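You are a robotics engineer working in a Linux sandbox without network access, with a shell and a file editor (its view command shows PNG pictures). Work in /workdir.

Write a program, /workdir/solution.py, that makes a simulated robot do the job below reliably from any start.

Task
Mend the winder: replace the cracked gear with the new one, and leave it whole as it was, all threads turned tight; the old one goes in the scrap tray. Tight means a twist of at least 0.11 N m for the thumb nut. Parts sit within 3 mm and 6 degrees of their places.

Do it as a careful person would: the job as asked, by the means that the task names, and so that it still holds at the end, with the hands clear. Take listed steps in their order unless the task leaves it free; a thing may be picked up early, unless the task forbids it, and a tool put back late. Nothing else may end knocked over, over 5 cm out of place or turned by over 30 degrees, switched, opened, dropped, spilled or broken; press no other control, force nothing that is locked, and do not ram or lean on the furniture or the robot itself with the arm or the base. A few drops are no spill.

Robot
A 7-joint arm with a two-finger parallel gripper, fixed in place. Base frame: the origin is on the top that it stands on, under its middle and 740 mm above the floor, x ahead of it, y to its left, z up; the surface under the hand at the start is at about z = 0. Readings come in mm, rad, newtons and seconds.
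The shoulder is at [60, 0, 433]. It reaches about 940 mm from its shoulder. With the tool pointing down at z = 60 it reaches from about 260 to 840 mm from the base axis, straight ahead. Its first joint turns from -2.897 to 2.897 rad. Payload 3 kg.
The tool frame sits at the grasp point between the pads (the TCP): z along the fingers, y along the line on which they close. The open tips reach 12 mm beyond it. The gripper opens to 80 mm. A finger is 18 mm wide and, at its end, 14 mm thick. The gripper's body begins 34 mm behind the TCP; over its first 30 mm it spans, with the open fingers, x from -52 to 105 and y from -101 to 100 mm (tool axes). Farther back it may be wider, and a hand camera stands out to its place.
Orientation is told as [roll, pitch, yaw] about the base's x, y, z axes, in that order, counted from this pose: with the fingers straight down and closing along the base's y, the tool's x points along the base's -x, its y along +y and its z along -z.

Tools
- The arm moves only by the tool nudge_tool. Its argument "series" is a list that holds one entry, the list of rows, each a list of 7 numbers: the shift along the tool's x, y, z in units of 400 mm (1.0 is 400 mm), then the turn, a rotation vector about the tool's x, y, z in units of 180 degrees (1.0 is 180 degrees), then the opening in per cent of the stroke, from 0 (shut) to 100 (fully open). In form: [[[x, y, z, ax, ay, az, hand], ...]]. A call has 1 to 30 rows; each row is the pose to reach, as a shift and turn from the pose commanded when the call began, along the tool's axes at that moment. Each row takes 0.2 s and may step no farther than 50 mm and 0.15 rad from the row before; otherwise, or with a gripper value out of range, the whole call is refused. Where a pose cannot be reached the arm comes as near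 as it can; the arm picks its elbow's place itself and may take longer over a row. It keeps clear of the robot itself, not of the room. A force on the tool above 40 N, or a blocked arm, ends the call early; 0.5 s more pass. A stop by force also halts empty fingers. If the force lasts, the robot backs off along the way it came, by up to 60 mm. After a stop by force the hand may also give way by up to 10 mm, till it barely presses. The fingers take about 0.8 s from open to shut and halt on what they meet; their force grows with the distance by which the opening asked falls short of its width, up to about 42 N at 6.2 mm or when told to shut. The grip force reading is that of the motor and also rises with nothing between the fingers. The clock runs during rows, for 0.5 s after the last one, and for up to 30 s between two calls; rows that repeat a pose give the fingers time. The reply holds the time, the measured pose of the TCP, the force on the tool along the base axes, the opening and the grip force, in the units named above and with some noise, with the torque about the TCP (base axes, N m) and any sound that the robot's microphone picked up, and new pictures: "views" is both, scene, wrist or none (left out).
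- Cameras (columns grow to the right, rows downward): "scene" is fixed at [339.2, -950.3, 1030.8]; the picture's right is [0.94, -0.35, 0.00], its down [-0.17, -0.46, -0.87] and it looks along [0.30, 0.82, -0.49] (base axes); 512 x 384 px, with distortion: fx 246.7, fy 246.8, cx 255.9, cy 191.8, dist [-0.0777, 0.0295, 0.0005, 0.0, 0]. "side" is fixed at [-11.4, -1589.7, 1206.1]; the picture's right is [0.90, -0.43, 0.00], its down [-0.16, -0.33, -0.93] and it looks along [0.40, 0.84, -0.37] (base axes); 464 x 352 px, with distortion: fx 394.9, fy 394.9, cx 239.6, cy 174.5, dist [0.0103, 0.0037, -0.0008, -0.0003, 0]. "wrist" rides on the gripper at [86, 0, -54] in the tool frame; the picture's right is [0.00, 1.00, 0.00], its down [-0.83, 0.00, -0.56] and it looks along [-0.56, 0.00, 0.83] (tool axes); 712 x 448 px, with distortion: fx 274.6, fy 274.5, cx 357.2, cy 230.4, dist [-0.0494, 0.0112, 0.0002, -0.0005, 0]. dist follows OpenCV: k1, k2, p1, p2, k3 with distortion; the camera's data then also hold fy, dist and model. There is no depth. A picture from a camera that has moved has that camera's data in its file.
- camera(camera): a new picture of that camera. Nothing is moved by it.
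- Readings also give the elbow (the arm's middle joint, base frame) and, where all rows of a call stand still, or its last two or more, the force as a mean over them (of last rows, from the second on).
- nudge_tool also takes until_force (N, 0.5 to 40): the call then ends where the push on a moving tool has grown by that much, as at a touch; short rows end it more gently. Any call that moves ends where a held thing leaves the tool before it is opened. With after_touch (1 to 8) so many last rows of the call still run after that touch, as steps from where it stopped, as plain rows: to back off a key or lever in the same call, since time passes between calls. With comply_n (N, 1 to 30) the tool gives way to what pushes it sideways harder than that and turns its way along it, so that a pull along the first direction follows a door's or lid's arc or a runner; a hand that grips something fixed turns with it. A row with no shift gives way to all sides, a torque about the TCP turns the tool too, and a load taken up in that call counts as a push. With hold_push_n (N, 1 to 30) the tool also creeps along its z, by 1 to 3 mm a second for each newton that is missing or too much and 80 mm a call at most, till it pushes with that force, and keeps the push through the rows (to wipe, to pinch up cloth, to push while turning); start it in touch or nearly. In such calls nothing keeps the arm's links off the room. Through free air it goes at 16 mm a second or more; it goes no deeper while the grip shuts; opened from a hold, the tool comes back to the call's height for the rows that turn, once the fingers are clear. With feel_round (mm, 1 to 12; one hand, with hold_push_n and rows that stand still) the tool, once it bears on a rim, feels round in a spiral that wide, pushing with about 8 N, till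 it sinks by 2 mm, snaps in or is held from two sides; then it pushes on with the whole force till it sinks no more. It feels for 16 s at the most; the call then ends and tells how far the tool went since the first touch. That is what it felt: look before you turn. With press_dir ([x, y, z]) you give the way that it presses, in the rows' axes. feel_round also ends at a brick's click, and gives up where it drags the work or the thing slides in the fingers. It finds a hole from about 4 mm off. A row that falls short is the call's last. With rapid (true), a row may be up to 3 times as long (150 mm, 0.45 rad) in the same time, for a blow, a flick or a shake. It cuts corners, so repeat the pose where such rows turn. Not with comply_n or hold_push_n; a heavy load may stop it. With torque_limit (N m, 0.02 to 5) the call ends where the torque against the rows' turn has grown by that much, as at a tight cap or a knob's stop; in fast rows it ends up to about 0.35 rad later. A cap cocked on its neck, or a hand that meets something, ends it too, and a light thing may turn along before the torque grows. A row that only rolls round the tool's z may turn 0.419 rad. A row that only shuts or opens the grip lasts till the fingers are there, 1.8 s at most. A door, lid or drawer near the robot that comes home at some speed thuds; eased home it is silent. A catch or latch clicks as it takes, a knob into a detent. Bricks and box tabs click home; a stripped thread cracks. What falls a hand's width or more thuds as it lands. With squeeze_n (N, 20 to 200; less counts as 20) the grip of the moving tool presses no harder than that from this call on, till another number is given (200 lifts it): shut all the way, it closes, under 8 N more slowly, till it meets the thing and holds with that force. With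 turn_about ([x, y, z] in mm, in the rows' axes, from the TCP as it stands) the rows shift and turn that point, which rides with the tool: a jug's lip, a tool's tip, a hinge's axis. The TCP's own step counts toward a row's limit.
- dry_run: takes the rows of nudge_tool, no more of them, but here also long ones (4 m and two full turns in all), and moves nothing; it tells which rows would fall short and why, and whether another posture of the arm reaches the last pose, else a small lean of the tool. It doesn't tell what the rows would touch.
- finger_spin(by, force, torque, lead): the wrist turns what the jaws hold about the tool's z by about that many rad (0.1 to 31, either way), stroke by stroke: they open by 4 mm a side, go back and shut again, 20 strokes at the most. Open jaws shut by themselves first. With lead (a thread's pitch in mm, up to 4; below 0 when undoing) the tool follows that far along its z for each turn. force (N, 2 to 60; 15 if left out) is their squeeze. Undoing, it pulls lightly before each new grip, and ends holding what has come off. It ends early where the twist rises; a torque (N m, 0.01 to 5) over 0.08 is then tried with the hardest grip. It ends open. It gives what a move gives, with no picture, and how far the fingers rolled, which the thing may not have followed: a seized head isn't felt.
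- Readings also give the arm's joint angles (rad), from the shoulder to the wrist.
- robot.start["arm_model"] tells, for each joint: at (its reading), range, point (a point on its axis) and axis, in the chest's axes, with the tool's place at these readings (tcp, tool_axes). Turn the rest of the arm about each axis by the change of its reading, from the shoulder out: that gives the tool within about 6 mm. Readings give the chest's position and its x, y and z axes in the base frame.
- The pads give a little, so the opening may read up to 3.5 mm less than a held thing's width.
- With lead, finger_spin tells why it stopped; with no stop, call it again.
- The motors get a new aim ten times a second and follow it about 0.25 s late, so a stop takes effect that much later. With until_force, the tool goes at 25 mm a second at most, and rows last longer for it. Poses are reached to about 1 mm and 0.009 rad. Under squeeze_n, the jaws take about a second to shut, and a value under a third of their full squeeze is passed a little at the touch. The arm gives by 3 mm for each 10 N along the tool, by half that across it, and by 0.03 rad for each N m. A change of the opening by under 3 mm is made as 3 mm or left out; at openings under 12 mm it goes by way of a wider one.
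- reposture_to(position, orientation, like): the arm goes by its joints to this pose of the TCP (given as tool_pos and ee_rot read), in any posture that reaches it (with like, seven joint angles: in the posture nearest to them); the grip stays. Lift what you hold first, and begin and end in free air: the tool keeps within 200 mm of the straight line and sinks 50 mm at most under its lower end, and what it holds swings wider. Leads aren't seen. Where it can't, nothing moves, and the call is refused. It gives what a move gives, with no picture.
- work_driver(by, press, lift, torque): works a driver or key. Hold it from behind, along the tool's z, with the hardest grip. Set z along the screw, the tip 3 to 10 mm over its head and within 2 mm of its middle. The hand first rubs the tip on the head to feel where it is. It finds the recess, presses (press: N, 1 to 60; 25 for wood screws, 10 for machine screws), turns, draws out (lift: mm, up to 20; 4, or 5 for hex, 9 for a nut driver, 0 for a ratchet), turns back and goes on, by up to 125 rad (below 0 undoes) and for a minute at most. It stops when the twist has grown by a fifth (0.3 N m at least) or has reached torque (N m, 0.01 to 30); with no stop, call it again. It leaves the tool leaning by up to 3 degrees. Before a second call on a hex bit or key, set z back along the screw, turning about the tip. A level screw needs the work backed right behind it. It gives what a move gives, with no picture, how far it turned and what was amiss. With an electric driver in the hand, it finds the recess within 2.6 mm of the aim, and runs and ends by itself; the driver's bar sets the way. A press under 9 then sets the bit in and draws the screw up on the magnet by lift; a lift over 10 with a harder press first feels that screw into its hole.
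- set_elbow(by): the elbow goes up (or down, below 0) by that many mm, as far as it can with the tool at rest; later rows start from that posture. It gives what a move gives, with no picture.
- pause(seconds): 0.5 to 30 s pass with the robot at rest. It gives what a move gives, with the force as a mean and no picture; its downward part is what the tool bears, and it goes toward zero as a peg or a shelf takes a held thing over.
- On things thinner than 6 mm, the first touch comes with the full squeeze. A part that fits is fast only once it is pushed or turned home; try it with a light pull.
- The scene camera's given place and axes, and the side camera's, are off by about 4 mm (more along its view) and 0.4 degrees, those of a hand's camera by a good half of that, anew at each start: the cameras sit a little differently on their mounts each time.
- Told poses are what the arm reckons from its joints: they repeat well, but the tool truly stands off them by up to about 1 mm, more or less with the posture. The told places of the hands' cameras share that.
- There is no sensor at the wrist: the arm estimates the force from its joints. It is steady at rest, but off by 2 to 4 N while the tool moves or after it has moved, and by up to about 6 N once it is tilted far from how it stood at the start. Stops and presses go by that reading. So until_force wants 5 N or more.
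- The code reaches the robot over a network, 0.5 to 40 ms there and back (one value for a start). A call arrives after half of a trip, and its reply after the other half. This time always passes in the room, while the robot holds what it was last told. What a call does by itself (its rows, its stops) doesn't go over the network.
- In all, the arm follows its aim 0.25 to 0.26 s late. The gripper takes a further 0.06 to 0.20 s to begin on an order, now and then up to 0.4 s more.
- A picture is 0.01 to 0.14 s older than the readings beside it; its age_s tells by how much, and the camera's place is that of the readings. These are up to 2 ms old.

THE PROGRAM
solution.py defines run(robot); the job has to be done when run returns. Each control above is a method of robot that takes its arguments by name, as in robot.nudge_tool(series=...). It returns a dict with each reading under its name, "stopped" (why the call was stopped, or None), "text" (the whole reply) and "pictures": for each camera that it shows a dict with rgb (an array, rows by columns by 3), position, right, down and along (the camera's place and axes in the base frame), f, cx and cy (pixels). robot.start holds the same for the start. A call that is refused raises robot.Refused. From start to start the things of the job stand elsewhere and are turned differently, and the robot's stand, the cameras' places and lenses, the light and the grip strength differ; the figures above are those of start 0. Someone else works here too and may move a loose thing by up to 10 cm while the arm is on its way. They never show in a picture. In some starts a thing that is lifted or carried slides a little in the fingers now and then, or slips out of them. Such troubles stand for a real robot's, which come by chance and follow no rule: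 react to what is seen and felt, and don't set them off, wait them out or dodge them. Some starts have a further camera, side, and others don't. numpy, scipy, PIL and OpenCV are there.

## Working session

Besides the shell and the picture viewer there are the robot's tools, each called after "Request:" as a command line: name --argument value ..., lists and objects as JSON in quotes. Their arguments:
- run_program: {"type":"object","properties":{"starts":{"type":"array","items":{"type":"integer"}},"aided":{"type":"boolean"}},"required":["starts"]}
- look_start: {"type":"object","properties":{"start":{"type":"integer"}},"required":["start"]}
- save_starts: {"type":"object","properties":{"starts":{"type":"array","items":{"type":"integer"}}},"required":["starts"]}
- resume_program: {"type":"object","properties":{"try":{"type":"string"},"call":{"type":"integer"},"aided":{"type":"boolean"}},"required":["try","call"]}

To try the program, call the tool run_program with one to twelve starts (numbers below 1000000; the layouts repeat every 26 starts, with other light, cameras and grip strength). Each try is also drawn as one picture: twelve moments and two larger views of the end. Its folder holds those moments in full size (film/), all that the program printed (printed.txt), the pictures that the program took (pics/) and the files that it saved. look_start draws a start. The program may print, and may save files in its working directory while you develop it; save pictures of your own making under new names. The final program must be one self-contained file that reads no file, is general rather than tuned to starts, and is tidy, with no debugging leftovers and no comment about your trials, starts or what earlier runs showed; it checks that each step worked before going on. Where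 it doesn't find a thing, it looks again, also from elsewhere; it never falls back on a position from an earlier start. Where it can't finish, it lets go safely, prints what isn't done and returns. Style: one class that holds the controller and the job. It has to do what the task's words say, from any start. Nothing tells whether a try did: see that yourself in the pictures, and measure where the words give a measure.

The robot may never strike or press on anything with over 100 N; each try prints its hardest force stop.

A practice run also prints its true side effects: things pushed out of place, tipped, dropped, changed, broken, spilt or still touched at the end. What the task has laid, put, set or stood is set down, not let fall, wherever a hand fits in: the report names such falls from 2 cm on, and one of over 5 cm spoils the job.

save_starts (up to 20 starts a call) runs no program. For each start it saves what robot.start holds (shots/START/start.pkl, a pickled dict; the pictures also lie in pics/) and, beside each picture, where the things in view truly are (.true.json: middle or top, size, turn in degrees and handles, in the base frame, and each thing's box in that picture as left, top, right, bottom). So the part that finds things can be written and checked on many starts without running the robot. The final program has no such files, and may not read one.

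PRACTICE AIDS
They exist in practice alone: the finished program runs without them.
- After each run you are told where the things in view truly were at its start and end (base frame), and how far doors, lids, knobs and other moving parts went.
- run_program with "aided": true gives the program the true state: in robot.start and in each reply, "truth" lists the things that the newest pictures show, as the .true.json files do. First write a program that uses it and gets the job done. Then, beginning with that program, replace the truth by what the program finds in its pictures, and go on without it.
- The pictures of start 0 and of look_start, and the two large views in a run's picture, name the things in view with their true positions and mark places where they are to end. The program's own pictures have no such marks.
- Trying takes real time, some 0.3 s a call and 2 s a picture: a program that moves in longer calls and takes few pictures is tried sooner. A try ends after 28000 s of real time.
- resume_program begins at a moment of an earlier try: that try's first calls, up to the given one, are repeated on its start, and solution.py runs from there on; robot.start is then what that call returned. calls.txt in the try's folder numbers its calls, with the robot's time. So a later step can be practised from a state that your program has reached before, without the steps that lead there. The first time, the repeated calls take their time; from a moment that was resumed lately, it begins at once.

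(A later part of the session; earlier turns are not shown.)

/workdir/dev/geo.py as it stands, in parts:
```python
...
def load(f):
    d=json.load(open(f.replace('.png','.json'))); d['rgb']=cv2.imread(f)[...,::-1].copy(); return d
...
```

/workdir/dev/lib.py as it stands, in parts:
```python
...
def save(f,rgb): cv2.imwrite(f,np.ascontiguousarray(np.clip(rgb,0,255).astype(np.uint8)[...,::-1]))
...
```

```bash
cd /workdir && cat src/d_job.py
```

```text
class WinderMender:
    """Drives the arm, keeps track of the things on the table and does the job."""

    def __init__(self, robot):
        self.robot = robot
        self.mount = np.eye(4)
        self.light = table_colour(robot.start['pictures']['wrist']['rgb'])
        self.opening = 80.0
        self.held = None
        self.held_width = None
        self.in_hand = None
        self.lost = None
        self.stuck = False
        self.blocked = []
        self.things = known_things()
        self.seats = {}
        self.heading = None
        self.table = np.zeros(MAP_POINTS.shape[:2], bool)
        self.clutter = np.zeros(MAP_POINTS.shape[:2], np.float32)
        self.take_reading(robot.start)

    # Moving

    def take_reading(self, reply):
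        self.reply = reply
        self.tool = pose(reply['tool_pos'], Rotation.from_euler('xyz', reply['ee_rot']).as_matrix() @ DOWN)
        if self.held:
            self.things[self.held].pose = self.tool @ self.in_hand
            if reply['finger_gap'] < 0.45 * self.held_width:
                self.lost, self.held = self.held, None
                raise Trouble(f'the {self.lost} slipped out of the fingers')
            if reply['finger_gap'] < self.held_width - 7:
                self.held_width = reply['finger_gap']
                raise Trouble(f'the {self.held} has slid in the fingers')

    def row(self, offset=np.eye(4)):
        """A row for a pose that is given in the tool's frame."""
        spin = Rotation.from_matrix(offset[:3, :3]).as_rotvec()
        return [float(value) for value in (*offset[:3, 3] / 400, *spin / np.pi, self.opening / 0.8)]

    def send(self, rows, **options):
        """Runs rows and tells whether they were stopped."""
        self.take_reading(self.robot.nudge_tool(series=[rows], **options))
        return bool(self.reply['stopped'])

    def follow(self, poses, **options):
        """Goes through poses and tells whether it was stopped or fell short on the way."""
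        for first in range(0, len(poses), 20):
            back, leg = np.linalg.inv(self.tool), poses[first:first + 20]
            if self.send([self.row(back @ target) for target in leg], **options):
                return True
            distance, angle = apart(self.tool, leg[-1])
            if distance > 10 or angle > 0.06:
                return True
        return False

    def move(self, target, step=30, **options):
        """Goes straight to a pose and tells whether it was stopped on the way."""
        distance, angle = apart(self.tool, target)
        count = int(max(distance / step, angle / 0.13)) + 1
        spin = Rotation.from_matrix(target[:3, :3] @ self.tool[:3, :3].T).as_rotvec()
        return self.follow([pose(self.tool[:3, 3] + share * (target[:3, 3] - self.tool[:3, 3]),
                                 turn(share * spin) @ self.tool[:3, :3])
                            for share in np.arange(1, count + 1) / count], **options)

    def rise(self, height, step=20, **options):
        return self.move(raised(self.tool, height), step, **options)

    def route(self, target):
        """A way to a pose round the robot and over all that stands between, bowed to keep low and over bare table."""
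        heights, room, underside = self.relief(), self.room(), self.underside()
        start, end = to_polar(self.tool), to_polar(target)
        scale = np.array([1, (start[0] + end[0]) / 2, 1, 100, 100, 100])
        chord = (end - start) * scale
        shares = np.linspace(0, 1, int(np.linalg.norm(chord) / 7) + 2)
        along, routes = shares * np.linalg.norm(np.delete(chord, 2)), []
        for bow in (0, -0.1, 0.1, -0.2, 0.2, -0.35, 0.35):
            aside = np.array([chord[1], -chord[0], 0, 0, 0, 0]) * bow
            path = start + (np.outer(shares, chord) + np.outer(np.sin(np.pi * shares), aside)) / scale
            poses = [from_polar(point) for point in path]
            least = path[:, 2] + [lack_of_height(heights, tool, underside) for tool in poses]
            kept = [0, -1] if self.held else slice(None)
            least[kept] = np.maximum(least, path[:, 2])[kept]
            path[:, 2] = (least - 1.2 * np.maximum(np.abs(along[:, None] - along) - 15, 0)).max(1)
            cost = 0.02 * np.maximum(path[:, 0] - max(start[0], end[0], 680), 0)
            cost += [0.02 * cramp(from_polar(point)) for point in path]
            if self.held:
                cost += 0.03 * np.maximum(70 - read_map(room, np.array(poses)[:, :3, 3]), 0)
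            path = np.vstack([start, path])
            routes.append((np.linalg.norm(np.diff(path, axis=0) * scale, axis=1) @ (1 + cost), path))
        return min(routes, key=itemgetter(0))[1]

    def travel(self, target):
        path = paced(self.route(target), 18 if self.held else 35)
        self.stuck = True
        for leg in np.array_split(path, int(np.ptp(path[:, 1]) / 0.8) + 1):
            if self.follow([from_polar(point) for point in leg]):
                raise Trouble('the arm did not get through')
            self.raise_elbow()
        if self.move(target, 15, until_force=12):
            raise Trouble('the arm did not get there')
        self.stuck = False

    def free_arm(self):
        """Takes the arm back to an easy posture; by its joints, if its wrist or shoulder has turned over."""
        bearing = float(bearing_of(self.tool[:3, 3]))
        if np.abs(self.reply['joint angles'])[[2, 4]].max() > 1.2:
            self.rise(max(SURVEY_HEIGHT - self.tool[2, 3], 0))
            self.take_reading(self.robot.reposture_to(position=point_at(450, bearing, SURVEY_HEIGHT).tolist(),
                                                      orientation=[0, 0, bearing], like=[bearing, 0, 0, 2.2, 0, 1, 0]))
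        elif radius_of(self.tool[:3, 3]) < 350:  # Close to the robot's body, the elbow needs some room to move.
            self.move(from_polar(to_polar(self.tool) + [7, 0, 0, 0, 0, 0]), until_force=8)
            self.raise_elbow()
        self.travel(self.clear_of_all(hand_pose(point_at(450, bearing, 150), bearing)))

    def raise_elbow(self):
        """The elbow drifts aside as the arm swings round; this brings it back over the arm."""
        aside = turn([0, 0, -bearing_of(self.tool[:3, 3])])[1] @ (self.reply['elbow'] - point_at(0, 0, 0))
        if abs(aside) > 55:
            self.take_reading(self.robot.set_elbow(by=100))

    def grip(self, opening):
        self.opening = opening
        self.send([self.row()] * 2)

    def can_reach(self, *targets):
        if not all(map(is_over_table, targets)):
            return False
        ends = [to_polar(target) for target in (self.tool, *targets)]
        path = np.concatenate([np.linspace(start, end, 6)[1:] for start, end in zip(ends, ends[1:])])
        rows = np.array([self.row(np.linalg.inv(self.tool) @ from_polar(point)) for point in path])
        for before, spin in zip(rows[:, 3:6], rows[1:, 3:6]):
            if np.linalg.norm(spin - before) > 1:  # Past half a turn: keep on the same way round.
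                spin *= 1 - 2 / np.linalg.norm(spin)
        return not self.robot.dry_run(series=[rows.tolist()]).get('would fall short')

    # The map

    def placed(self, *left_out):
        return [thing for name, thing in self.things.items() if thing.pose is not None and name not in left_out]

    def relief(self, *left_out):
        """The heights of all that stands on the table, widened by a margin."""
        heights = height_map(self.placed(self.held, *left_out) + [STAND])
        return widened(np.maximum(heights, self.clutter), 8)

    def room(self, *left_out):
        """For each place on the table, how far it is to the next thing or edge."""
        return distance_to(~self.table | (height_map(self.placed(self.held, *left_out) + [STAND]) > 0))

    def underside(self):
        """The low points of the hand and its load, in the tool's frame."""
        points = [hand_points(self.reply['finger_gap'])]
        if self.held:
            corners = corners_of(Record(shape=self.things[self.held].shape, pose=np.eye(4)))
            points += [apply(self.in_hand, corners * [share, share, 1]) for share in (0.3, 0.65, 1)]
        return np.concatenate(points)

    def clear_of_all(self, tool):
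        """A pose of the hand, moved out and up till the arm has room."""
        tool = eased(tool)
        return raised(tool, max(lack_of_height(self.relief(), tool, self.underside()), 0))

    def chart_table(self, views):
        """Marks the table's free top; what else stands on it counts as tall if it is broad, but not over the winder."""
        seen, free = np.zeros_like(self.table), np.zeros_like(self.table)
        for view in views:
            pixels = project(view, MAP_POINTS)
            plain = sample((~hidden(view, self.placed() + [STAND])).astype(np.float32), pixels, 0) > 0.99
            free |= plain & (sample(likeness(view, STUFF['table']), pixels, 0) > 0.35)
            seen |= plain
        to_known = distance_to(height_map(self.placed('leaflet') + [STAND]) > 0)
        free = cv2.medianBlur((free | (to_known == 0) | ~seen & (to_known < 80)).astype(np.uint8), 5)
        labels = cv2.connectedComponents(free)[1]
        self.table = labels == read_map(labels, self.things['winder'].pose[:3, 3])
        span = cv2.fillConvexPoly(np.zeros_like(free), cv2.convexHull(cv2.findNonZero(self.table.astype(np.uint8))), 1)
        depth = distance_to(self.table | ~seen) * span
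        walls = np.minimum(5 * widened(depth, 90), 280) * (widened(depth, 16) > 0)
        funnel = 2.5 * np.maximum(distance_to(height_map([self.things['winder']]) > 0) - 40, 0)
        self.clutter = np.minimum(walls, funnel)

    def find_leaflet(self, views):
        """The broadest thing on the chart is likely the leaflet; its true shape leaves the arm more room."""
        leaflet, broad = self.things['leaflet'], distance_to(self.clutter < 100)
        views = views + [self.overview(MAP_POINTS[np.unravel_index(broad.argmax(), broad.shape)])]
        results = [fit(views, leaflet.shape, peak.pose, self.placed(), ROUGH, WIDE)
                   for view in views
                   for peak in sweep(view, leaflet_marks(), view.camera[:3, 3], 600, np.arange(120) * np.pi / 60)
                   if not read_map(self.table, apply(peak.pose, [(x, -70, 0) for x in (-150, 0, 150)])).any()]
        results = [result for result in results if result.match >= FOUND and result.found > 180]
        if results:
            leaflet.pose = max(results, key=lambda result: result.match * result.found).pose
        self.chart_table(views)

    # Seeing

    def look(self):
        self.send([self.row()], views='wrist')
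        fingers = Record(shape=finger_shape(self.reply['finger_gap']), pose=self.tool)
        return make_view(self.reply['pictures']['wrist'], self.mount, self.light, [fingers, STAND])

    def look_from(self, tool):
        self.travel(self.clear_of_all(tool))
        return self.look()

    def overview(self, point, height=SURVEY_HEIGHT):
        """Looks steeply down on a point."""
        radius, bearing = np.clip(radius_of(point) + 20, 300, 680), np.clip(bearing_of(point), -1.7, 1.7)
        lean = np.interp(radius, (300, 680), (-0.55, -0.15))
        return self.look_from(hand_pose(point_at(radius, bearing, height), bearing, lean))

    def overviews(self):
        """Views of the whole table, the nearest first."""
        points = [point_at(radius, bearing, 0) for radius, count in ((330, 4), (640, 5))
                  for bearing in np.linspace(-1.35, 1.35, count)]
        while points:
            nearest = np.argmin([np.linalg.norm(point[:2] - self.tool[:2, 3]) for point in points])
            yield self.overview(points.pop(nearest))

    def measure(self, name, views, spread=None, guess=None):
        """Fits a thing to pictures, from a guess and from the poses that are easily taken for it."""
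        thing, others = self.things[name], self.placed(name)
        guess = thing.pose if guess is None else guess
        guesses, spread = [guess], spread or (RESTING if tilt_of(guess) < 0.03 or self.has_fallen(name) else LOOSE)
        if name == 'crank' and name != self.held and self.on_axle(name, guess):
            seat = upright(self.seats[name][:3, 3], yaw_of(guess))
            guesses, spread = [seat @ tipped(angle) for angle in (0.07, 0.25, 0.43, 0.6)], LOOSE
        elif name == 'bobbin' and tilt_of(guess) < 0.2:
            spread = (*spread[:5], 1e-4)
        elif name.endswith('gear'):
            blank = blank_shape(thing.shape[0].stuff)
            guesses.append(fit(views, blank, guess, others, (*spread[:3], 0.004, 0.004, 1e-4), WIDE[:4]).pose)
        if name in RIPPLE:
            guesses += [each @ upright((0, 0, 0), RIPPLE[name] / 2) for each in guesses]
        results = [fit(views, thing.shape, start, others, spread) for start in guesses]
        if best_of(results).match < 0.72:
            guesses = guess, best_of(results).pose
            results += [fit(views, thing.shape, start, others, spread, WIDE) for start in guesses]
        return max(results, key=lambda result: result.match + 0.03 * (result is results[0]))

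    def on_axle(self, name, place):
        if name not in self.seats:
            return False
        offset = (place - self.seats[name])[:3, 3]
        return np.linalg.norm(offset[:2]) < 5 and offset[2] > -4

    def square_up(self, view):
        """The new gear's teeth tell its yaw but for whole teeth; the square on its hub tells those."""
        gear = self.things['new gear']
        around = self.placed('new gear') + [Record(shape=gear.shape[:2], pose=gear.pose)]
        square = [solid('steel', gear.shape[2].points), gear.shape[3]]
        poses = [gear.pose @ upright((0, 0, 0), teeth * np.pi / 20) for teeth in range(-5, 5)]
        spread = (0.3, 0.3, 0.3, 0.001, 0.001, 0.001)
        gear.pose = max(poses, key=lambda guess: fit([view], square, guess, around, spread, (2, 2)).match)

    def seek(self, name, view, middle, radius):
        """Searches a picture for a thing that stands on the table."""
        thing = self.things[name]
        turns = {'tray': 48, 'crank': 36, 'winder': 72, 'nut': 2}.get(name, 1)
        yaws = np.arange(turns) * 2 * np.pi / thing.symmetry / turns
        return best_of(self.measure(name, [view], RESTING, peak.pose)
                       for peak in sweep(view, top_view(thing.shape), middle, radius, yaws))

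    def locate(self, name):
        """Measures a thing where it was last, or else searches for it; tells whether it was still there."""
        result = self.measure(name, [self.look()])
        if result.match < FOUND:
            self.search(name)
            return False
        self.things[name].pose = result.pose
        return True

    def search(self, name):
        """Looks for a thing round its last place, then farther out, then all over the table."""
        place = self.things[name].pose[:3, 3]
        self.rise(max(180 - self.tool[2, 3], 0))
        if self.examine(name, place, 130) or self.examine(name, place, 260):
< truncated lines 278-649 >
...i + np.linspace(-1.2, 1.2, 25):
            direction = np.array([np.cos(angle), np.sin(angle), 0])
            steps = np.arange(10, 260, 5)[:, None] * direction
            steps = steps[:np.argmax(np.append(radius_of(centre + steps) < REACH - 14, True)) + 1]
            tight = max(72 - read_map(room, centre + steps).min(), 0)
            for swing, (lean, out) in product((0, -0.5, 0.5, -1, 1), ((0.2, 44), (0.35, 44), (0.5, 44), (0.6, 52))):
                touch = hand_pose(centre + out * direction + [0, 0, 24 + 8 * lean], bearing + swing, lean)
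                worst = max(effort(heights, pose(step) @ touch, HAND_UNDERSIDE) for step in (np.zeros(3), *steps[::-6]))
                plans.append((len(steps) + 5 * (tight + worst), touch, steps[-1]))
        for _, touch, way in sorted(plans, key=itemgetter(0))[:60]:
            if self.can_reach(raised(touch, 45), raised(touch, -6)):
                return touch, way
        raise Trouble(f'the {name} is out of reach')

    # Fitting parts

    def align(self, name):
        """Brings the load to just over its axle and returns the pose in which it is to sit."""
        thing = self.things[name]
        goal, view = self.carry(self.places_on_axle(name), thing.entry + 8)
        if self.is_askew():
            raise Trouble(f'the {name} has shifted in the fingers')
        if name == 'crank':
            gear = self.things['new gear']
            gear.pose = self.measure('new gear', [view]).pose
            goal = goal @ upright((0, 0, 0), wrap(yaw_of(gear.pose) - yaw_of(goal), np.pi / 2))
        self.bring(raised(goal, thing.entry + 3))
        return goal

    def down(self):
        """The way straight down, in the tool's axes."""
        return [float(share) for share in -self.tool[2, :3]]

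    def feel_in(self, name, goal, attempt):
        """Works a part past what it rests on: the end of its axle, the gear's teeth or the corners of its hub."""
        height, yaw = self.things[name].pose[2, 3], yaw_of(self.things[name].pose)
        if name == 'crank':
            self.rise(5)
            self.bring(upright([*goal[:2, 3], height + 5], yaw_of(goal)) @ pose(turn([0, 0, 2.1 * attempt])[0]))
        elif name == 'bobbin' and height - goal[2, 3] < 15:
            self.rise(5)
            self.bring(upright([*goal[:2, 3], height + 5], yaw + 2 * np.pi / PINION_TEETH / 3))
        else:
            self.send([self.row()] * 2, hold_push_n=6, press_dir=self.down(), feel_round=3)

    def slide_on(self, name):
        """Lowers the load onto its axle and lets go of it; the crank is not pressed, or it would tip."""
        thing, goal = self.things[name], self.align(name)
        for attempt in range(4):
            height = thing.pose[2, 3] - goal[2, 3]
            self.rise(-height + (0.3 if name == 'crank' else -1.5), 1.5, until_force=7)
            self.measure_load()
            if self.is_seated(name, 1.5):
                break
            self.feel_in(name, goal, attempt)
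        else:
            self.lift_out(name)
            if name == 'crank':
                self.square_up(self.look_from(self.tool @ pose([0, 45, 0])))
            raise Trouble(f'the {name} does not go onto its axle')
        if name == 'crank':
            self.wind_back()
        self.let_go()
        self.locate(name)
        if not (tilt_of(thing.pose) < 0.28 if name == 'crank' else self.is_seated(name, 2)):
            raise Trouble(f'the {name} does not sit right')

    def wind_back(self):
        """Turns the held crank, and the gears with it, to where it pointed at first."""
        gear, place = self.things['new gear'], self.things['crank'].pose
        axle, angle = place[:3, 3], wrap(yaw_of(self.seats['crank']) - yaw_of(place))
        if abs(angle) > CRANK_PLAY:
            turns = [*np.linspace(0, angle + np.sign(angle) * CRANK_PLAY, 9)[1:], angle]
            self.follow([upright(axle, yaw) @ pose(-axle) @ self.tool for yaw in turns], until_force=10)
            gear.pose = gear.pose @ upright((0, 0, 0), angle)

    def is_seated(self, name, tolerance, tilt=0.1):
        place = self.things[name].pose
        offset = place[:3, 3] - self.seats[name][:3, 3]
        return abs(offset[2]) < tolerance and np.linalg.norm(offset[:2]) < 3.5 and tilt_of(place) < tilt

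    # The nut

    def reach_nut(self, side):
        """Puts the open fingers round the nut on its stud, with the camera to one side of the bobbin."""
        nut, heading = self.things['nut'], self.heading + side * SWING
        self.grip(nut.width + 11)
        self.travel(hand_pose(apply(nut.pose, nut.grasp) + [0, 0, 30], heading))
        self.locate('nut')
        if self.move(hand_pose(apply(nut.pose, nut.grasp), heading), 4, until_force=8):
            raise Trouble('the fingers did not get round the nut')
        self.locate('nut')
        nut.pose = upright(nut.pose[:3, 3], yaw_of(nut.pose))

    def swing_to(self, side):
        """The turn about the tool's axis that takes the hand to one side of the bobbin."""
        return wrap(heading_of(self.tool) - self.heading - side * SWING)

    def rolling(self, angle, step, lead=0.0):
        """Rows that turn the hand about its own axis and leave its aim where it is, but for a thread's lead."""
        count = int(abs(angle) / step) + 1
        return [self.row(upright((0, 0, lead * share / (2 * np.pi)), share))
                for share in angle * np.arange(1, count + 1) / count]

    def regrip_nut(self, side, squeeze=FULL_SQUEEZE):
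        """Takes the nut afresh, by the pair of flats that lies nearest to one end of the stroke."""
        nut, angle = self.things['nut'], self.swing_to(0.8 * side)
        angle += wrap(heading_of(self.tool) - angle - yaw_of(nut.pose) - np.pi / 8, 2 * np.pi / nut.symmetry)
        self.opening = nut.width + 11
        rows = [self.row()] + self.rolling(angle, 0.4) + [self.row(upright((0, 0, 0), angle))]
        self.opening = 0
        self.send(rows + [self.row(upright((0, 0, 0), angle))], squeeze_n=squeeze)
        if abs(self.reply['finger_gap'] - nut.width) > 4:
            raise Trouble('the fingers missed the nut')

    def turn_nut(self, angle, step, **options):
        """Turns the gripped nut along its thread, tighter if angle is positive; tells whether it was stopped."""
        nut, before = self.things['nut'], self.tool
        stopped = self.send(self.rolling(angle, step, PITCH), **options)
        if not self.held:
            turned = yaw_of(np.linalg.inv(before) @ self.tool)
            nut.pose = nut.pose @ upright((0, 0, -PITCH * turned / (2 * np.pi)), -turned)
        return stopped

    def nut_is_free(self):
        """Pulls lightly at the nut; if it stays, the hand goes back."""
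        height = self.tool[2, 3]
        self.send([self.row(pose([0, 0, -3.5]))] * 2)
        if self.tool[2, 3] - height > 1.6:
            return True
        self.send([self.row(pose([0, 0, 3.5]))])
        return False

    def unscrew_nut(self):
        nut = self.things['nut']
        self.reach_nut(-1)
        for _ in range(MOST_STROKES):
            self.regrip_nut(-1)
            self.turn_nut(self.swing_to(1), 0.4)
            if nut.pose[2, 3] - self.seats['nut'][2, 3] > nut.entry / 2 and self.nut_is_free():
                nut.pose = raised(nut.pose, 3)
                self.take_hold('nut')
                return self.lift_out('nut')
        raise Trouble('the nut does not come off')

    def start_nut(self):
        """Sets the held nut on its stud and turns it till the thread has caught."""
        nut, goal = self.things['nut'], self.align('nut')
        for attempt in range(4):
            self.bring(raised(goal, nut.entry - 6), 1, until_force=6)
            if attempt:
                self.feel_in('nut', goal, attempt)
            self.turn_nut(self.swing_to(-1), 0.13, torque_limit=2 * TIGHT)
            if not self.nut_is_free():
                self.held = None
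                return
            self.bring(raised(goal, nut.entry + 2))
        raise Trouble('the thread does not catch')

    def measure_nut(self):
        """Lets go of the nut on its stud, and measures it from beside the bobbin."""
        self.grip(self.things['nut'].width + 11)
        self.send(self.rolling(self.swing_to(1), 0.3))
        self.locate('nut')

    def pull_tight(self):
        """Turns the hand a little farther; the twist is read only roughly, so the nut must also be seen to stay."""
        nut = self.things['nut']
        yaw = yaw_of(nut.pose)
        self.regrip_nut(1, FIRM_SQUEEZE)
        slack = self.reply['ft_torque'][2]
        self.turn_nut(0.17, 0.03)
        twist = self.reply['ft_torque'][2] - slack
        self.measure_nut()
        if twist < TIGHT or abs(wrap(yaw - yaw_of(nut.pose), 2 * np.pi / nut.symmetry)) > 0.06:
            return False
        print(f'The nut holds a twist of {twist:.2f} N m.')
        return True

    def tighten_nut(self):
        """Runs the nut down its stud in a light grip, which would slip before it harmed the thread."""
        self.reach_nut(1)
        for _ in range(MOST_STROKES):
            self.regrip_nut(1, LIGHT_SQUEEZE)
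            if self.turn_nut(self.swing_to(-1), 0.2, torque_limit=TIGHT):
                self.measure_nut()
                if self.is_seated('nut', 1.5) and self.pull_tight():
                    return self.rise(60)
        raise Trouble('the nut does not get tight')

    # The job

    def put_aside(self, name):
        """Sets a part down on a clear patch: upright if the hand can lean that far, or else as it hangs."""
        if name == 'nut' and self.is_fitted(name):
            self.unscrew_nut()
        elif self.held != name:
            goals = self.free_places(name)
            if apart(self.things[name].pose, goals[0])[0] < 20:
                return
            self.pick(name, goals)
        goals = self.free_places(name)
        if tilt_of(DOWN @ self.in_hand[:3, :3]) > 0.7 or not is_over_table(goals[0] @ np.linalg.inv(self.in_hand)):
            goals = self.free_places(name, pose(axes=DOWN @ self.in_hand[:3, :3]))
        self.set_down(self.carry(goals, 32)[0])

    def scrap(self, name):
        if self.held != name:
            self.pick(name, self.places_in_tray())
        goal, view = self.carry(self.places_in_tray(), 32)
        tray, result = self.things['tray'], self.measure('tray', [view], RESTING)
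        shift = (result.pose - tray.pose)[:3, 3] * [1, 1, 0]
        if result.match < 0.6 * FOUND or np.linalg.norm(shift) > 15:
            self.search('tray')
            raise Trouble('the tray was not in its place')
        tray.pose, goal = pose(shift) @ tray.pose, pose(shift) @ goal
        self.bring(raised(goal, 32), until_force=8)
        self.set_down(goal)

    def refit(self, name):
        if self.held != name:
            self.pick(name, self.places_on_axle(name))
        self.slide_on(name)

    def screw_on(self, name):
        if not self.is_fitted(name):
            for other in ('bobbin', 'crank'):
                if not self.is_fitted(other):
                    self.refit(other)
            if self.held != name:
                self.pick(name, self.places_on_axle(name))
            self.start_nut()
        self.tighten_nut()

    def check_tray(self, name):
        """Scraps the old gear anew unless it is seen to lie in the tray."""
        tray, gear = self.things['tray'], self.things[name]
        if not self.held:
            self.overview(tray.pose[:3, 3], 260)
            self.locate(name)
        if self.held or np.abs((np.linalg.inv(tray.pose) @ gear.pose)[:2, 3]).max() > 25:
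            self.scrap(name)

    def inspect(self):
        """Checks from two sides that every part of the winder sits in its place."""
        above = apply(self.things['plate'].pose, [-20, 0, 170])
        views = [self.look_from(hand_pose(above, self.heading + swing)) for swing in (-0.8, 0.8)]
        for name in ('new gear', 'bobbin', 'crank', 'nut'):
            result = self.measure(name, views, LOOSE)
            self.things[name].pose = result.pose
            if result.match < FOUND or not self.is_seated(name, 3, 0.13):
                raise Trouble(f'the {name} is not in its place')

    def steps(self):
        return [('find the things', self.survey), ('measure the winder', self.study_winder),
                ('take the nut off', self.put_aside, 'nut'), ('take the crank off', self.put_aside, 'crank'),
                ('take the bobbin off', self.put_aside, 'bobbin'), ('scrap the old gear', self.scrap, 'cracked gear'),
                ('fit the new gear', self.refit, 'new gear'), ('fit the bobbin', self.refit, 'bobbin'),
                ('fit the crank', self.refit, 'crank'), ('screw the nut on', self.screw_on, 'nut'),
                ('check the tray', self.check_tray, 'cracked gear'), ('check the winder', self.inspect)]

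    def attempt(self, step, *arguments):
        """Does a step, again if there is trouble, and tells whether it worked."""
        for _ in range(ATTEMPTS):
            try:
                self.recover()
                step(*arguments)
                return True
            except (Trouble, self.robot.Refused) as trouble:
                print(f'Trouble: {trouble}.')
        return False

    def recover(self):
        """Sees to the load and a cramped arm, finds a part that has slipped out and stands up what has fallen."""
        if self.held:
            with suppress(Trouble):
                self.measure_load()
        if self.held and self.is_seated(self.held, self.things[self.held].entry, np.pi):
            self.lift_out(self.held)
        if not self.held and not self.opening:  # Empty fingers may have shut on an axle.
            self.grip(self.reply['finger_gap'] + 14)
            self.rise(40, 5, until_force=12)
        if self.stuck:
            self.free_arm()
        if self.held and self.is_askew():
            self.put_aside(self.held)
        if self.lost:
            self.search(self.lost)
            self.lost = None
        for name in self.seats:
            if not self.held and self.has_fallen(name):
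                self.stand_up(name)

    def withdraw(self):
        """Sets down what is held, if need be where it is, and takes the hand clear."""
        with suppress(Trouble, self.robot.Refused):
            if self.held:
                self.put_aside(self.held)
        with suppress(Trouble, self.robot.Refused):
            if self.held:
                self.rise(-self.tool[2, 3], 3, until_force=6)
        self.held = None
        self.grip(min(self.reply['finger_gap'] + 12, 80))
        self.rise(max(250 - self.tool[2, 3], 0))

    def mend(self):
        steps = self.steps()
        while steps and self.attempt(*steps[0][1:]):
            steps.pop(0)
        self.withdraw()
        print('Not done: ' + ', '.join(step[0] for step in steps) + '.' if steps else 'The winder is mended.')


def run(robot):
    WinderMender(robot).mend()
```

```bash
cd /workdir && sed -n 276,470p src/d_job.py
```

```text
        self.rise(max(180 - self.tool[2, 3], 0))
        if self.examine(name, place, 130) or self.examine(name, place, 260):
            return
        for view in self.overviews():
            glimpse = self.seek(name, view, view.camera[:3, 3], 450)
            if glimpse.match > 0.6 * FOUND and self.examine(name, glimpse.pose[:3, 3], 80):
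                return
        raise Trouble(f'the {name} was not found')

    def examine(self, name, middle, radius):
        """Looks at a place from three sides and tells whether a thing lies there, whichever way up."""
        thing, across = self.things[name], turn([0, 0, bearing_of(middle)]) @ [0, 100, 0]
        views = [self.overview(middle + side * across, 120 + radius * 0.8) for side in (-1, 1, 0)]
        if name == 'tray':
            results = [self.seek(name, view, middle, radius) for view in views]
        else:
            guesses = rummage(views, thing.shape, self.placed(name), self.table, middle, radius)
            if np.linalg.norm((self.seats[name][:3, 3] - middle)[:2]) < radius:
                guesses.append(upright(self.seats[name][:3, 3], yaw_of(thing.pose)))
            results = [self.measure(name, views, FALLEN, guess) for guess in guesses]
        results = [result for result in results if result.match >= FOUND and lowest_of(thing.shape, result.pose) > -5]
        if not results:
            return False
        thing.pose = max(results, key=lambda result: result.match * result.found).pose
        if name == 'nut':
            self.examine_nut()
        if tilt_of(thing.pose) < 0.12 and abs(thing.pose[2, 3]) < 3:
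            thing.pose = upright([*thing.pose[:2, 3], 0], yaw_of(thing.pose))
        return True

    def examine_nut(self):
        """The nut looks much the same whichever way up; close pictures tell on which of its faces it rests."""
        nut, others, centred = self.things['nut'], self.placed('nut'), pose([0, 0, -9], turn([0, 0, np.pi / 8]))
        middle = apply(nut.pose, [0, 0, 9])
        bearing = bearing_of(middle)
        views = [self.overview(middle + turn([0, 0, bearing]) @ [0, side, 0], middle[2] + 70) for side in (-70, 70, 0)]
        hovers = [self.clear_of_all(hand_pose(middle + [0, 0, 55], bearing + swing))
                  for swing in (0, 1, -1, 0.5, -0.5, 1.5, 2)]
        views += [self.look_from(tool) for tool in sorted(hovers, key=itemgetter((2, 3)))[:2]]
        ground, rests = read_map(height_map(others), middle), []
        for tilt, yaw in ((0, 0), (np.pi, 0), *product((0.93, np.pi / 2), np.arange(12) * np.pi / 6)):
            guess = upright(middle, yaw) @ pose(axes=turn([tilt, 0, 0])) @ centred
            rest = self.measure('nut', views, LOOSE if 0 < tilt < np.pi else LEVEL, guess).pose
            results = [fit([view], nut.shape, rest, others, (1, 1, 1, 0.002, 0.002, 0.05), (4, 2, 2)) for view in views]
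            gap = min(abs(lowest_of(nut.shape, rest) - ground), 3)
            rests.append((sum(result.match ** 3 * result.found for result in results) * (1 - 0.07 * gap), rest))
        nut.pose = self.measure('nut', views, LOOSE, max(rests, key=itemgetter(0))[1]).pose

    def measure_load(self):
        """Measures how the held part sits in the fingers."""
        name, view = self.held, self.look()
        thing = self.things[name]
        results = (self.measure(name, [view], LOOSE, raised(thing.pose, -slide)) for slide in (0, 12, 24))
        result = next((result for result in results if result.match >= FOUND), None)
        if result is None:
            raise Trouble(f'the {name} does not sit well in the fingers')
        thing.pose = result.pose
        if name == 'new gear':
            self.square_up(view)
        self.in_hand = np.linalg.inv(self.tool) @ thing.pose
        return view

    def survey(self):
        """Looks over the table from above till the winder, the new gear and the tray are plainly seen."""
        self.grip(80)
        self.rise(max(SURVEY_HEIGHT - self.tool[2, 3], 0))
        results, views = dict.fromkeys(('winder', 'new gear', 'tray'), best_of([])), []
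        for view in self.overviews():
            fresh = [view]
            for name in [name for name in results if results[name].match < FOUND]:
                glimpse = best_of(self.seek(name, each, each.camera[:3, 3], 550) for each in fresh)
                if glimpse.match > 0.6 * FOUND:
                    fresh.append(self.overview(glimpse.pose[:3, 3]))
                    results[name] = best_of([results[name], self.seek(name, fresh[-1], glimpse.pose[:3, 3], 120)])
            views += fresh
            if all(result.match >= FOUND for result in results.values()):
                break
        for name, result in results.items():
            if result.match < 0.7 * FOUND:
                raise Trouble(f'the {name} was not found')
            self.things[name].pose = result.pose
        self.chart_table(views)
        self.find_leaflet(views)

    def study_winder(self):
        """Measures the winder, and with it the camera's true place on the hand, from several sides."""
        winder = self.things['winder']
        winder.pose = upright([*winder.pose[:2, 3], 0], yaw_of(winder.pose))
        above = apply(winder.pose, [-35, 0, 180])
        self.heading = min(yaw_of(winder.pose) + np.array([0, np.pi]),
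                           key=lambda heading: abs(to_polar(hand_pose(above, heading))[5] - 0.3))
        views = [self.look_from(hand_pose(above, self.heading + swing, lean))
                 for swing, lean in ((0, -0.45), (-0.8, 0), (0, 0.1), (0.8, 0))]
        result = fit(views, winder.shape, winder.pose, self.placed('winder'), (6, 6, 0.01, 1e-4, 1e-4, 0.1),
                     (12, 8, 4, 2, 2), self.mount)
        if result.match < FOUND:
            raise Trouble('the winder could not be measured')
        self.mount, winder.pose = result.mount, None
        self.things['plate'].pose = self.things['guide'].pose = result.pose
        for name in FITTED:
            self.things[name].pose = result.pose @ at_rest(name, self.things[name].seat)
        for name, thing in self.things.items():
            if hasattr(thing, 'seat'):
                self.seats[name] = upright(apply(result.pose, thing.seat), yaw_of(result.pose))

    # Taking and putting

    def grasps(self, name, goals, *left_out):
        """Poses of the hand at a part and at one of its goals, each pair with its cost, the easiest first."""
        thing, heights, plans = self.things[name], self.relief(name, *left_out), []
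        others, itself = height_map(self.placed(name, *left_out)), widened(height_map([thing]), 4)
        points, choices = hand_points(thing.gape - 4), thing.usual
        if self.has_fallen(name):
            slopes = np.abs(thing.slanted[:, :, 1] @ thing.pose[2])
            choices = thing.slanted[slopes < slopes.min() + 0.25]
        for hold in choices:
            grasp = thing.pose @ hold
            if grasp[2, 2] < -0.5 and apply(goals[0] @ hold, HAND_UNDERSIDE)[:, 2].min() > 0:
                cost, end = min(((effort(heights, goal @ hold, points), goal @ hold) for goal in goals),
                                key=itemgetter(0))
                cost -= min(clearance(others, grasp, points), clearance(itself, grasp, HAND_UNDERSIDE), 0)
                cost += sum(10 for distance, angle in (apart(grasp, other) for other in self.blocked)
                            if distance < 15 and angle < 0.4)
                plans.append((cost + effort(heights, grasp, points), grasp, end))
        return sorted(plans, key=itemgetter(0))

    def least_effort(self, name, goals, *left_out):
        return min((plan[0] for plan in self.grasps(name, goals, *left_out)), default=np.inf)

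    def effort_from(self, name, place, goals):
        """The least effort of bringing a part to one of its goals, if it lay at another place."""
        thing = self.things[name]
        actual, thing.pose = thing.pose, place
        cost, thing.pose = self.least_effort(name, goals), actual
        return cost

    def plan_grasp(self, name, goals):
        """The easiest pose of the hand at a part from which it can also be brought to one of its goals."""
        for _, grasp, end in self.grasps(name, goals)[:25]:
            if self.can_reach(backed(grasp, 60), grasp, raised(grasp, 60), raised(end, 60), end):
                return grasp
        raise Trouble(f'the {name} is out of reach')

    def hover(self, name):
        """How far the hand stands back from a grasp, to see the part with the fingers well clear of it."""
        thing = self.things[name]
        return corners_of(thing)[:, 2].max() - apply(thing.pose, thing.grasp)[2] + 45

    def pick(self, name, goals):
        thing, fallen = self.things[name], self.has_fallen(name)
        if self.held:
            self.put_aside(self.held)
        for _ in range(4):
            if name == 'new gear' and radius_of(thing.pose[:3, 3]) > REACH:
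                self.draw_nearer(name)
            grasp, expected = self.plan_grasp(name, goals), thing.pose
            self.grip(thing.gape)
            self.blocked.append(grasp)  # It stays there if the arm is stopped on the way.
            self.travel(backed(grasp, self.hover(name)))
            self.blocked.pop()
            if self.locate(name):
                better = thing.pose @ np.linalg.inv(expected) @ grasp
                if apart(better, grasp)[0] < 8 and self.close_in(name, better):
                    self.take_hold(name)
                    return self.lift_out(name)
            if self.has_fallen(name) != fallen:
                raise Trouble(f'the {name} lies differently')
        raise Trouble(f'the fingers did not get round the {name}')

    def close_in(self, name, grasp):
        """Puts the open fingers round a part and tells whether it is between them."""
        thing = self.things[name]
        if not self.move(grasp, 4, until_force=8):
            self.raise_elbow()
            result = self.measure(name, [self.look()])
            shift = apply(result.pose, thing.grasp) - apply(thing.pose, thing.grasp)
            if result.match >= FOUND and np.linalg.norm(shift) < 5:
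                thing.pose, miss = result.pose, grasp[:3, 3] + shift - self.tool[:3, 3]
                if np.linalg.norm(miss[:2]) > 0.8:
                    self.move(pose(miss) @ self.tool)
                return True
        self.blocked.append(grasp)
        self.move(backed(grasp, self.hover(name)), 15)
        return False

    def take_hold(self, name):
        thing = self.things[name]
        self.grip(0)
        self.held_width = self.reply['finger_gap']
        if self.held_width < 7 or abs(self.held_width - thing.width) > 4 and not self.has_fallen(name):
            raise Trouble(f'the fingers missed the {name}')
        if name == 'bobbin' and self.on_axle(name, thing.pose):
            self.reckon_pinion()
        self.held, self.in_hand = name, np.linalg.inv(self.tool) @ thing.pose
        self.measure_load()
```

```bash
cd /workdir && sed -n 470,652p src/d_job.py; sed -n 140,215p runs/085_start999999/calls.txt | tr '\n' ';'
```

```text
        self.measure_load()

    def reckon_pinion(self):
        """The bobbin's teeth are hidden; how it is turned on its axle follows from the gear that drives it."""
        bobbin, yaw = self.things['bobbin'], yaw_of(self.seats['bobbin'])
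        name = next(name for name in ('cracked gear', 'new gear') if self.is_fitted(name))
        turned = wrap(yaw_of(self.measure(name, [self.look()]).pose) - yaw, 2 * np.pi / GEAR_TEETH)
        bobbin.pose = upright(bobbin.pose[:3, 3], yaw - turned * GEAR_TEETH / PINION_TEETH)

    def lift_out(self, name):
        """Lifts the load straight off its axle, or off the table and out from under the stand."""
        thing, seat = self.things[name], self.seats[name]
        position = thing.pose[:3, 3]
        if self.on_axle(name, thing.pose):
            if tilt_of(thing.pose) > 0.04:
                self.bring(upright([*seat[:2, 3], max(position[2], seat[2, 3] + 2)], yaw_of(thing.pose)), 1.5)
            for _ in range(3):
                if not self.rise(seat[2, 3] + thing.entry + 8 - thing.pose[2, 3], 3, until_force=15):
                    return
            raise Trouble(f'the {name} does not come off')
        self.rise(15, 5)
        away = off_stand(position)
        short = np.linalg.norm(corners_of(thing)[:, :2] - position[:2], axis=1).max() + 20 - np.linalg.norm(away)
        if short > 0:
            self.move(pose(away / np.linalg.norm(away) * short) @ self.tool, 8)

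    def carry(self, goals, height):
        """Brings the load over the easiest of its goals; returns that goal and the view from there."""
        heights, points = self.relief(), hand_points(self.things[self.held].gape - 4)
        for _ in range(3):
            to_tool = np.linalg.inv(self.in_hand)
            ranked = sorted(goals, key=lambda goal: effort(heights, goal @ to_tool, points))
            goal = next((goal for goal in ranked[:12]
                         if self.can_reach(raised(goal @ to_tool, height), goal @ to_tool)), None)
            if goal is None:
                raise Trouble(f'the place for the {self.held} is out of reach')
            self.travel(raised(goal @ to_tool, height))
            view = self.measure_load()
            distance, angle = apart(self.things[self.held].pose, raised(goal, height))
            if distance < 8 and angle < 0.15:
                return goal, view
        raise Trouble(f'the {self.held} keeps shifting in the fingers')

    def bring(self, goal, step=10, **options):
        """Moves the load straight to a pose and tells whether it was stopped on the way."""
        return self.move(goal @ np.linalg.inv(self.in_hand), step, **options)

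    def let_go(self):
        name, self.held = self.held, None
        self.grip(self.held_width + 14)
        self.rise(self.hover(name), 12)

    def set_down(self, goal):
        """Lowers the load, which hangs over its goal, till it stands, and lets go of it."""
        name = self.held
        self.bring(raised(goal, 6), 4, until_force=8)
        self.bring(raised(goal, -4), 1, until_force=6)
        if self.things[name].pose[2, 3] - goal[2, 3] > 8:
            self.blocked.append(goal)
            self.rise(30)
            raise Trouble(f'something is in the way of the {name}')
        self.let_go()
        self.things[name].pose = goal
        if tilt_of(goal) > 0.1:
            self.search(name)
        else:
            self.locate(name)

    def free_places(self, name, rest=np.eye(4)):
        """Poses for a part on a clear patch of the table, near the winder and out of the new gear's way."""
        points, heights = MAP_POINTS[::2, ::2].reshape(-1, 3), self.relief(name)
        to_axle, to_gear, *to_blocked = (np.linalg.norm((points - place[:3, 3])[:, :2], axis=1) for place in (
            self.seats['new gear'], self.things['new gear'].pose, *self.blocked))
        to_tall, to_edge = (read_map(distance_to(mask), points) for mask in (self.clutter > 40, ~self.table))
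        shortfalls = (20 * (74 - read_map(self.room(name), points)), 20 * (150 - to_axle), 20 * (115 - to_tall),
                      8 * (np.abs(radius_of(points) - 490) - 190), 2 * (125 - to_edge),
                      4 * (250 - to_gear) * (name != 'new gear'), *(20 * (80 - distance) for distance in to_blocked))
        costs = to_axle + np.maximum(shortfalls, 0).sum(0)
        hands = {k: hand_pose(points[k] + [0, 0, 18], bearing_of(points[k])) for k in np.argsort(costs)[:2000]}
        spot = points[min(hands, key=lambda k: costs[k] + 20 * max(20 - headroom(heights, hands[k]), 0))]
        corners = corners_of(Record(shape=self.things[name].shape, pose=rest))
        foot = np.append((corners.min(0) + corners.max(0))[:2] / 2, corners[:, 2].min())
        return [upright(spot, yaw) @ pose(-foot) @ rest for yaw in np.arange(16) * np.pi / 8]

    def places_in_tray(self):
        """Poses for the gear on the tray's floor: in its middle, unless the stand overhangs that."""
        tray = self.things['tray'].pose
        spots = [apply(tray, [x, y, TRAY_FLOOR]) for x in (0, -11, 11) for y in (0, -11, 11)]
        spot = max(spots, key=lambda point: min(np.linalg.norm(off_stand(point)), 85))
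        return [upright(spot, yaw) for yaw in np.arange(16) * np.pi / 8]

    def places_on_axle(self, name):
        """Poses for a part on the winder; the held nut's is the one from which a stroke begins."""
        thing, seat = self.things[name], self.seats[name]
        if name == self.held == 'nut':
            return [upright(seat[:3, 3], yaw_of(thing.pose) + self.heading + SWING - heading_of(self.tool))]
        return [seat @ upright((0, 0, 0), 2 * np.pi * k / thing.symmetry) for k in range(thing.symmetry)]

    def has_fallen(self, name):
        """Tells whether a part has tipped over, or has landed on something or close to the winder."""
        place = self.things[name].pose
        if name == self.held or name not in self.seats or self.on_axle(name, place):
            return False
        return tilt_of(place) > 0.3 or place[2, 3] > 9 or self.is_by_winder(name)

    def is_by_winder(self, name):
        x, y = (np.linalg.inv(self.things['plate'].pose) @ self.things[name].pose)[:2, 3]
        return np.hypot(x - np.clip(x, GUIDE[0], 0), y) < 100

    def next_rests(self, name, may_lie=True):
        """Poses on a clear patch for a fallen part: nearer to upright, or as it lies if that is much easier."""
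        thing = self.things[name]
        tilt, up = tilt_of(thing.pose), np.cross(thing.pose[2, :3], [0, 0, 1])
        hinge = max((hold[:3, 1] for hold in thing.slanted), key=up.dot)
        left = max(tilt - np.clip(tilt - thing.steady, 0.9, 1.35), 0)
        goals = self.free_places(name, pose(axes=turn(hinge * left)))
        if may_lie and tilt > 0.3:
            lying = self.free_places(name, pose(axes=thing.pose[:3, :3]))
            if self.least_effort(name, goals) > self.least_effort(name, lying) + 8:
                return sorted(lying, key=lambda place: self.effort_from(name, place, goals))[:7]
        return goals

    def make_room(self, name):
        """Puts the parts round a fallen one aside, the nearest first, while they make it much harder to take."""
        distances = {other: apart(self.things[other].pose, self.things[name].pose)[0]
                     for other in ('nut', 'crank', 'bobbin') if not self.has_fallen(other)}
        near = sorted((other for other in distances if distances[other] < 170), key=distances.get)
        while near and not self.is_fitted('nut'):
            goals = self.next_rests(name)
            if self.least_effort(name, goals) <= self.least_effort(name, goals, *near) + 10:
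                return
            self.put_aside(near.pop(0))

    def stand_up(self, name):
        """Tips a fallen part upright in stages, on a clear patch."""
        self.make_room(name)
        for stage in range(4):
            goals = self.next_rests(name, stage == 0)
            self.pick(name, goals)
            self.set_down(self.carry(goals, 32)[0])
            if not self.has_fallen(name):
                return
        raise Trouble(f'the {name} does not stand up')

    def is_askew(self):
        """Tells whether the load sits too crookedly in the fingers to be fitted."""
        lean, offset = np.pi - tilt_of(self.in_hand), np.linalg.norm(self.in_hand[:2, 3])
        return lean > 0.09 or offset > 2.5 if self.held == 'nut' else lean > 0.65

    def is_fitted(self, name):
        return self.held != name and self.on_axle(name, self.things[name].pose)

    def draw_nearer(self, name):
        """Slides a gear that lies out of reach toward the robot, with the shut fingers pressed on its face."""
        gear = self.things[name]
        for _ in range(4):
            self.overview(gear.pose[:3, 3], 200)
            self.locate(name)
            centre = gear.pose[:3, 3]
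            if radius_of(centre) <= REACH:
                return
            touch, way = self.plan_slide(name)
            self.grip(0)
            self.travel(raised(touch, 45))
            self.locate(name)
            if np.linalg.norm(gear.pose[:3, 3] - centre) > 6:
                continue
            self.move(raised(touch, 6), 8, until_force=8)
            self.move(raised(touch, -6), 0.7, until_force=6)
            start = self.tool
            self.move(pose(way) @ start, 4, hold_push_n=6, press_dir=self.down())
            gear.pose = pose([*(self.tool - start)[:2, 3], 0]) @ gear.pose
            self.rise(60)
        raise Trouble(f'the {name} could not be drawn nearer')

    def plan_slide(self, name):
        """The hand's pose on the gear's face, and the shortest clear way from there to within reach."""
        centre, room, heights = self.things[name].pose[:3, 3], self.room(name), self.relief()
        bearing, plans = bearing_of(centre), []
        for angle in bearing + np.pi + np.linspace(-1.2, 1.2, 25):
            direction = np.array([np.cos(angle), np.sin(angle), 0])
            steps = np.arange(10, 260, 5)[:, None] * direction
            steps = steps[:np.argmax(np.append(radius_of(centre + steps) < REACH - 14, True)) + 1]
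140 225.1 s nudge_tool;141 227.1 s nudge_tool;142 229.4 s nudge_tool;143 230.6 s nudge_tool;144 232.1 s nudge_tool;145 232.8 s nudge_tool;146 233.3 s dry_run;147 234.5 s nudge_tool;148 236.2 s nudge_tool;149 237.1 s nudge_tool;150 237.8 s nudge_tool;151 241.7 s nudge_tool;152 242.4 s nudge_tool;153 243.8 s nudge_tool;154 244.5 s nudge_tool;155 245.6 s nudge_tool;156 250.2 s nudge_tool;157 250.5 s dry_run;158 252.6 s nudge_tool;159 253.9 s nudge_tool;160 256.3 s nudge_tool;161 257.6 s nudge_tool;162 258.6 s nudge_tool;163 259.5 s nudge_tool;164 261.1 s nudge_tool;165 261.8 s nudge_tool;166 262.5 s nudge_tool;167 264.4 s nudge_tool;168 265.1 s nudge_tool;169 265.8 s nudge_tool;170 267.8 s nudge_tool;171 269.3 s nudge_tool;172 270.0 s nudge_tool;173 276.7 s nudge_tool;174 277.4 s nudge_tool;175 278.2 s nudge_tool;176 280.0 s nudge_tool;177 280.7 s nudge_tool;178 281.5 s nudge_tool;179 282.7 s nudge_tool;180 283.4 s nudge_tool;181 284.1 s nudge_tool;182 290.4 s nudge_tool;183 291.2 s nudge_tool;184 291.9 s nudge_tool;185 295.4 s nudge_tool;186 296.3 s nudge_tool;187 297.0 s nudge_tool;188 299.9 s nudge_tool;189 300.6 s nudge_tool;190 301.4 s nudge_tool;191 303.4 s nudge_tool;192 304.9 s nudge_tool;193 305.6 s nudge_tool;194 306.4 s nudge_tool;195 309.1 s nudge_tool;196 309.8 s nudge_tool;197 310.5 s nudge_tool;198 314.0 s nudge_tool;199 314.7 s nudge_tool;200 315.4 s nudge_tool;201 319.0 s nudge_tool;202 322.4 s nudge_tool;203 323.1 s nudge_tool;204 323.8 s nudge_tool;205 326.6 s nudge_tool;206 327.5 s nudge_tool;207 328.3 s nudge_tool;208 330.3 s nudge_tool;209 331.1 s nudge_tool;210 331.8 s nudge_tool;211 333.3 s nudge_tool;212 334.4 s nudge_tool;213 335.1 s nudge_tool;214 342.3 s nudge_tool;215 344.6 s nudge_tool;
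```

```bash
cd /workdir && python3 - <<'E'
import json, glob, os
from PIL import Image, ImageDraw
ids=['170','176','181','184','186','187','199','202','205']
W,H=712,448
im=Image.new('RGB',(W*3*2//3,H*3*2//3))
for i,k in enumerate(ids):
    p=f'runs/085_start999999/pics/{k}_wrist'
    j=json.load(open(p+'.json'))
    print(k,{a:j[a] for a in j if a in('position','along','time')})
    t=Image.open(p+'.png').resize((W*2//3,H*2//3))
    ImageDraw.Draw(t).text((5,5),k,fill=(255,255,0))
    im.paste(t,((i%3)*(W*2//3),(i//3)*(H*2//3)))
im.save('/tmp/m999999.png')
E
```

```text
170 {'position': [421.7, 2.2, 122.3], 'along': [0.5751, 0.0759, -0.8146]}
176 {'position': [421.9, 1.0, 145.6], 'along': [0.5683, 0.0763, -0.8194]}
181 {'position': [382.6, 115.4, 233.9], 'along': [0.4856, 0.2763, -0.8293]}
184 {'position': [381.9, 116.2, 172.3], 'along': [0.492, 0.2754, -0.8259]}
186 {'position': [382.3, 115.5, 171.4], 'along': [0.4929, 0.2806, -0.8235]}
187 {'position': [382.3, 115.5, 171.4], 'along': [0.493, 0.2806, -0.8235]}
199 {'position': [551.3, 29.5, 300.8], 'along': [0.3151, 0.0217, -0.9488]}
202 {'position': [506.8, 206.0, 301.0], 'along': [0.2825, 0.1359, -0.9496]}
205 {'position': [527.8, 117.5, 302.3], 'along': [0.2977, 0.0741, -0.9518]}
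```

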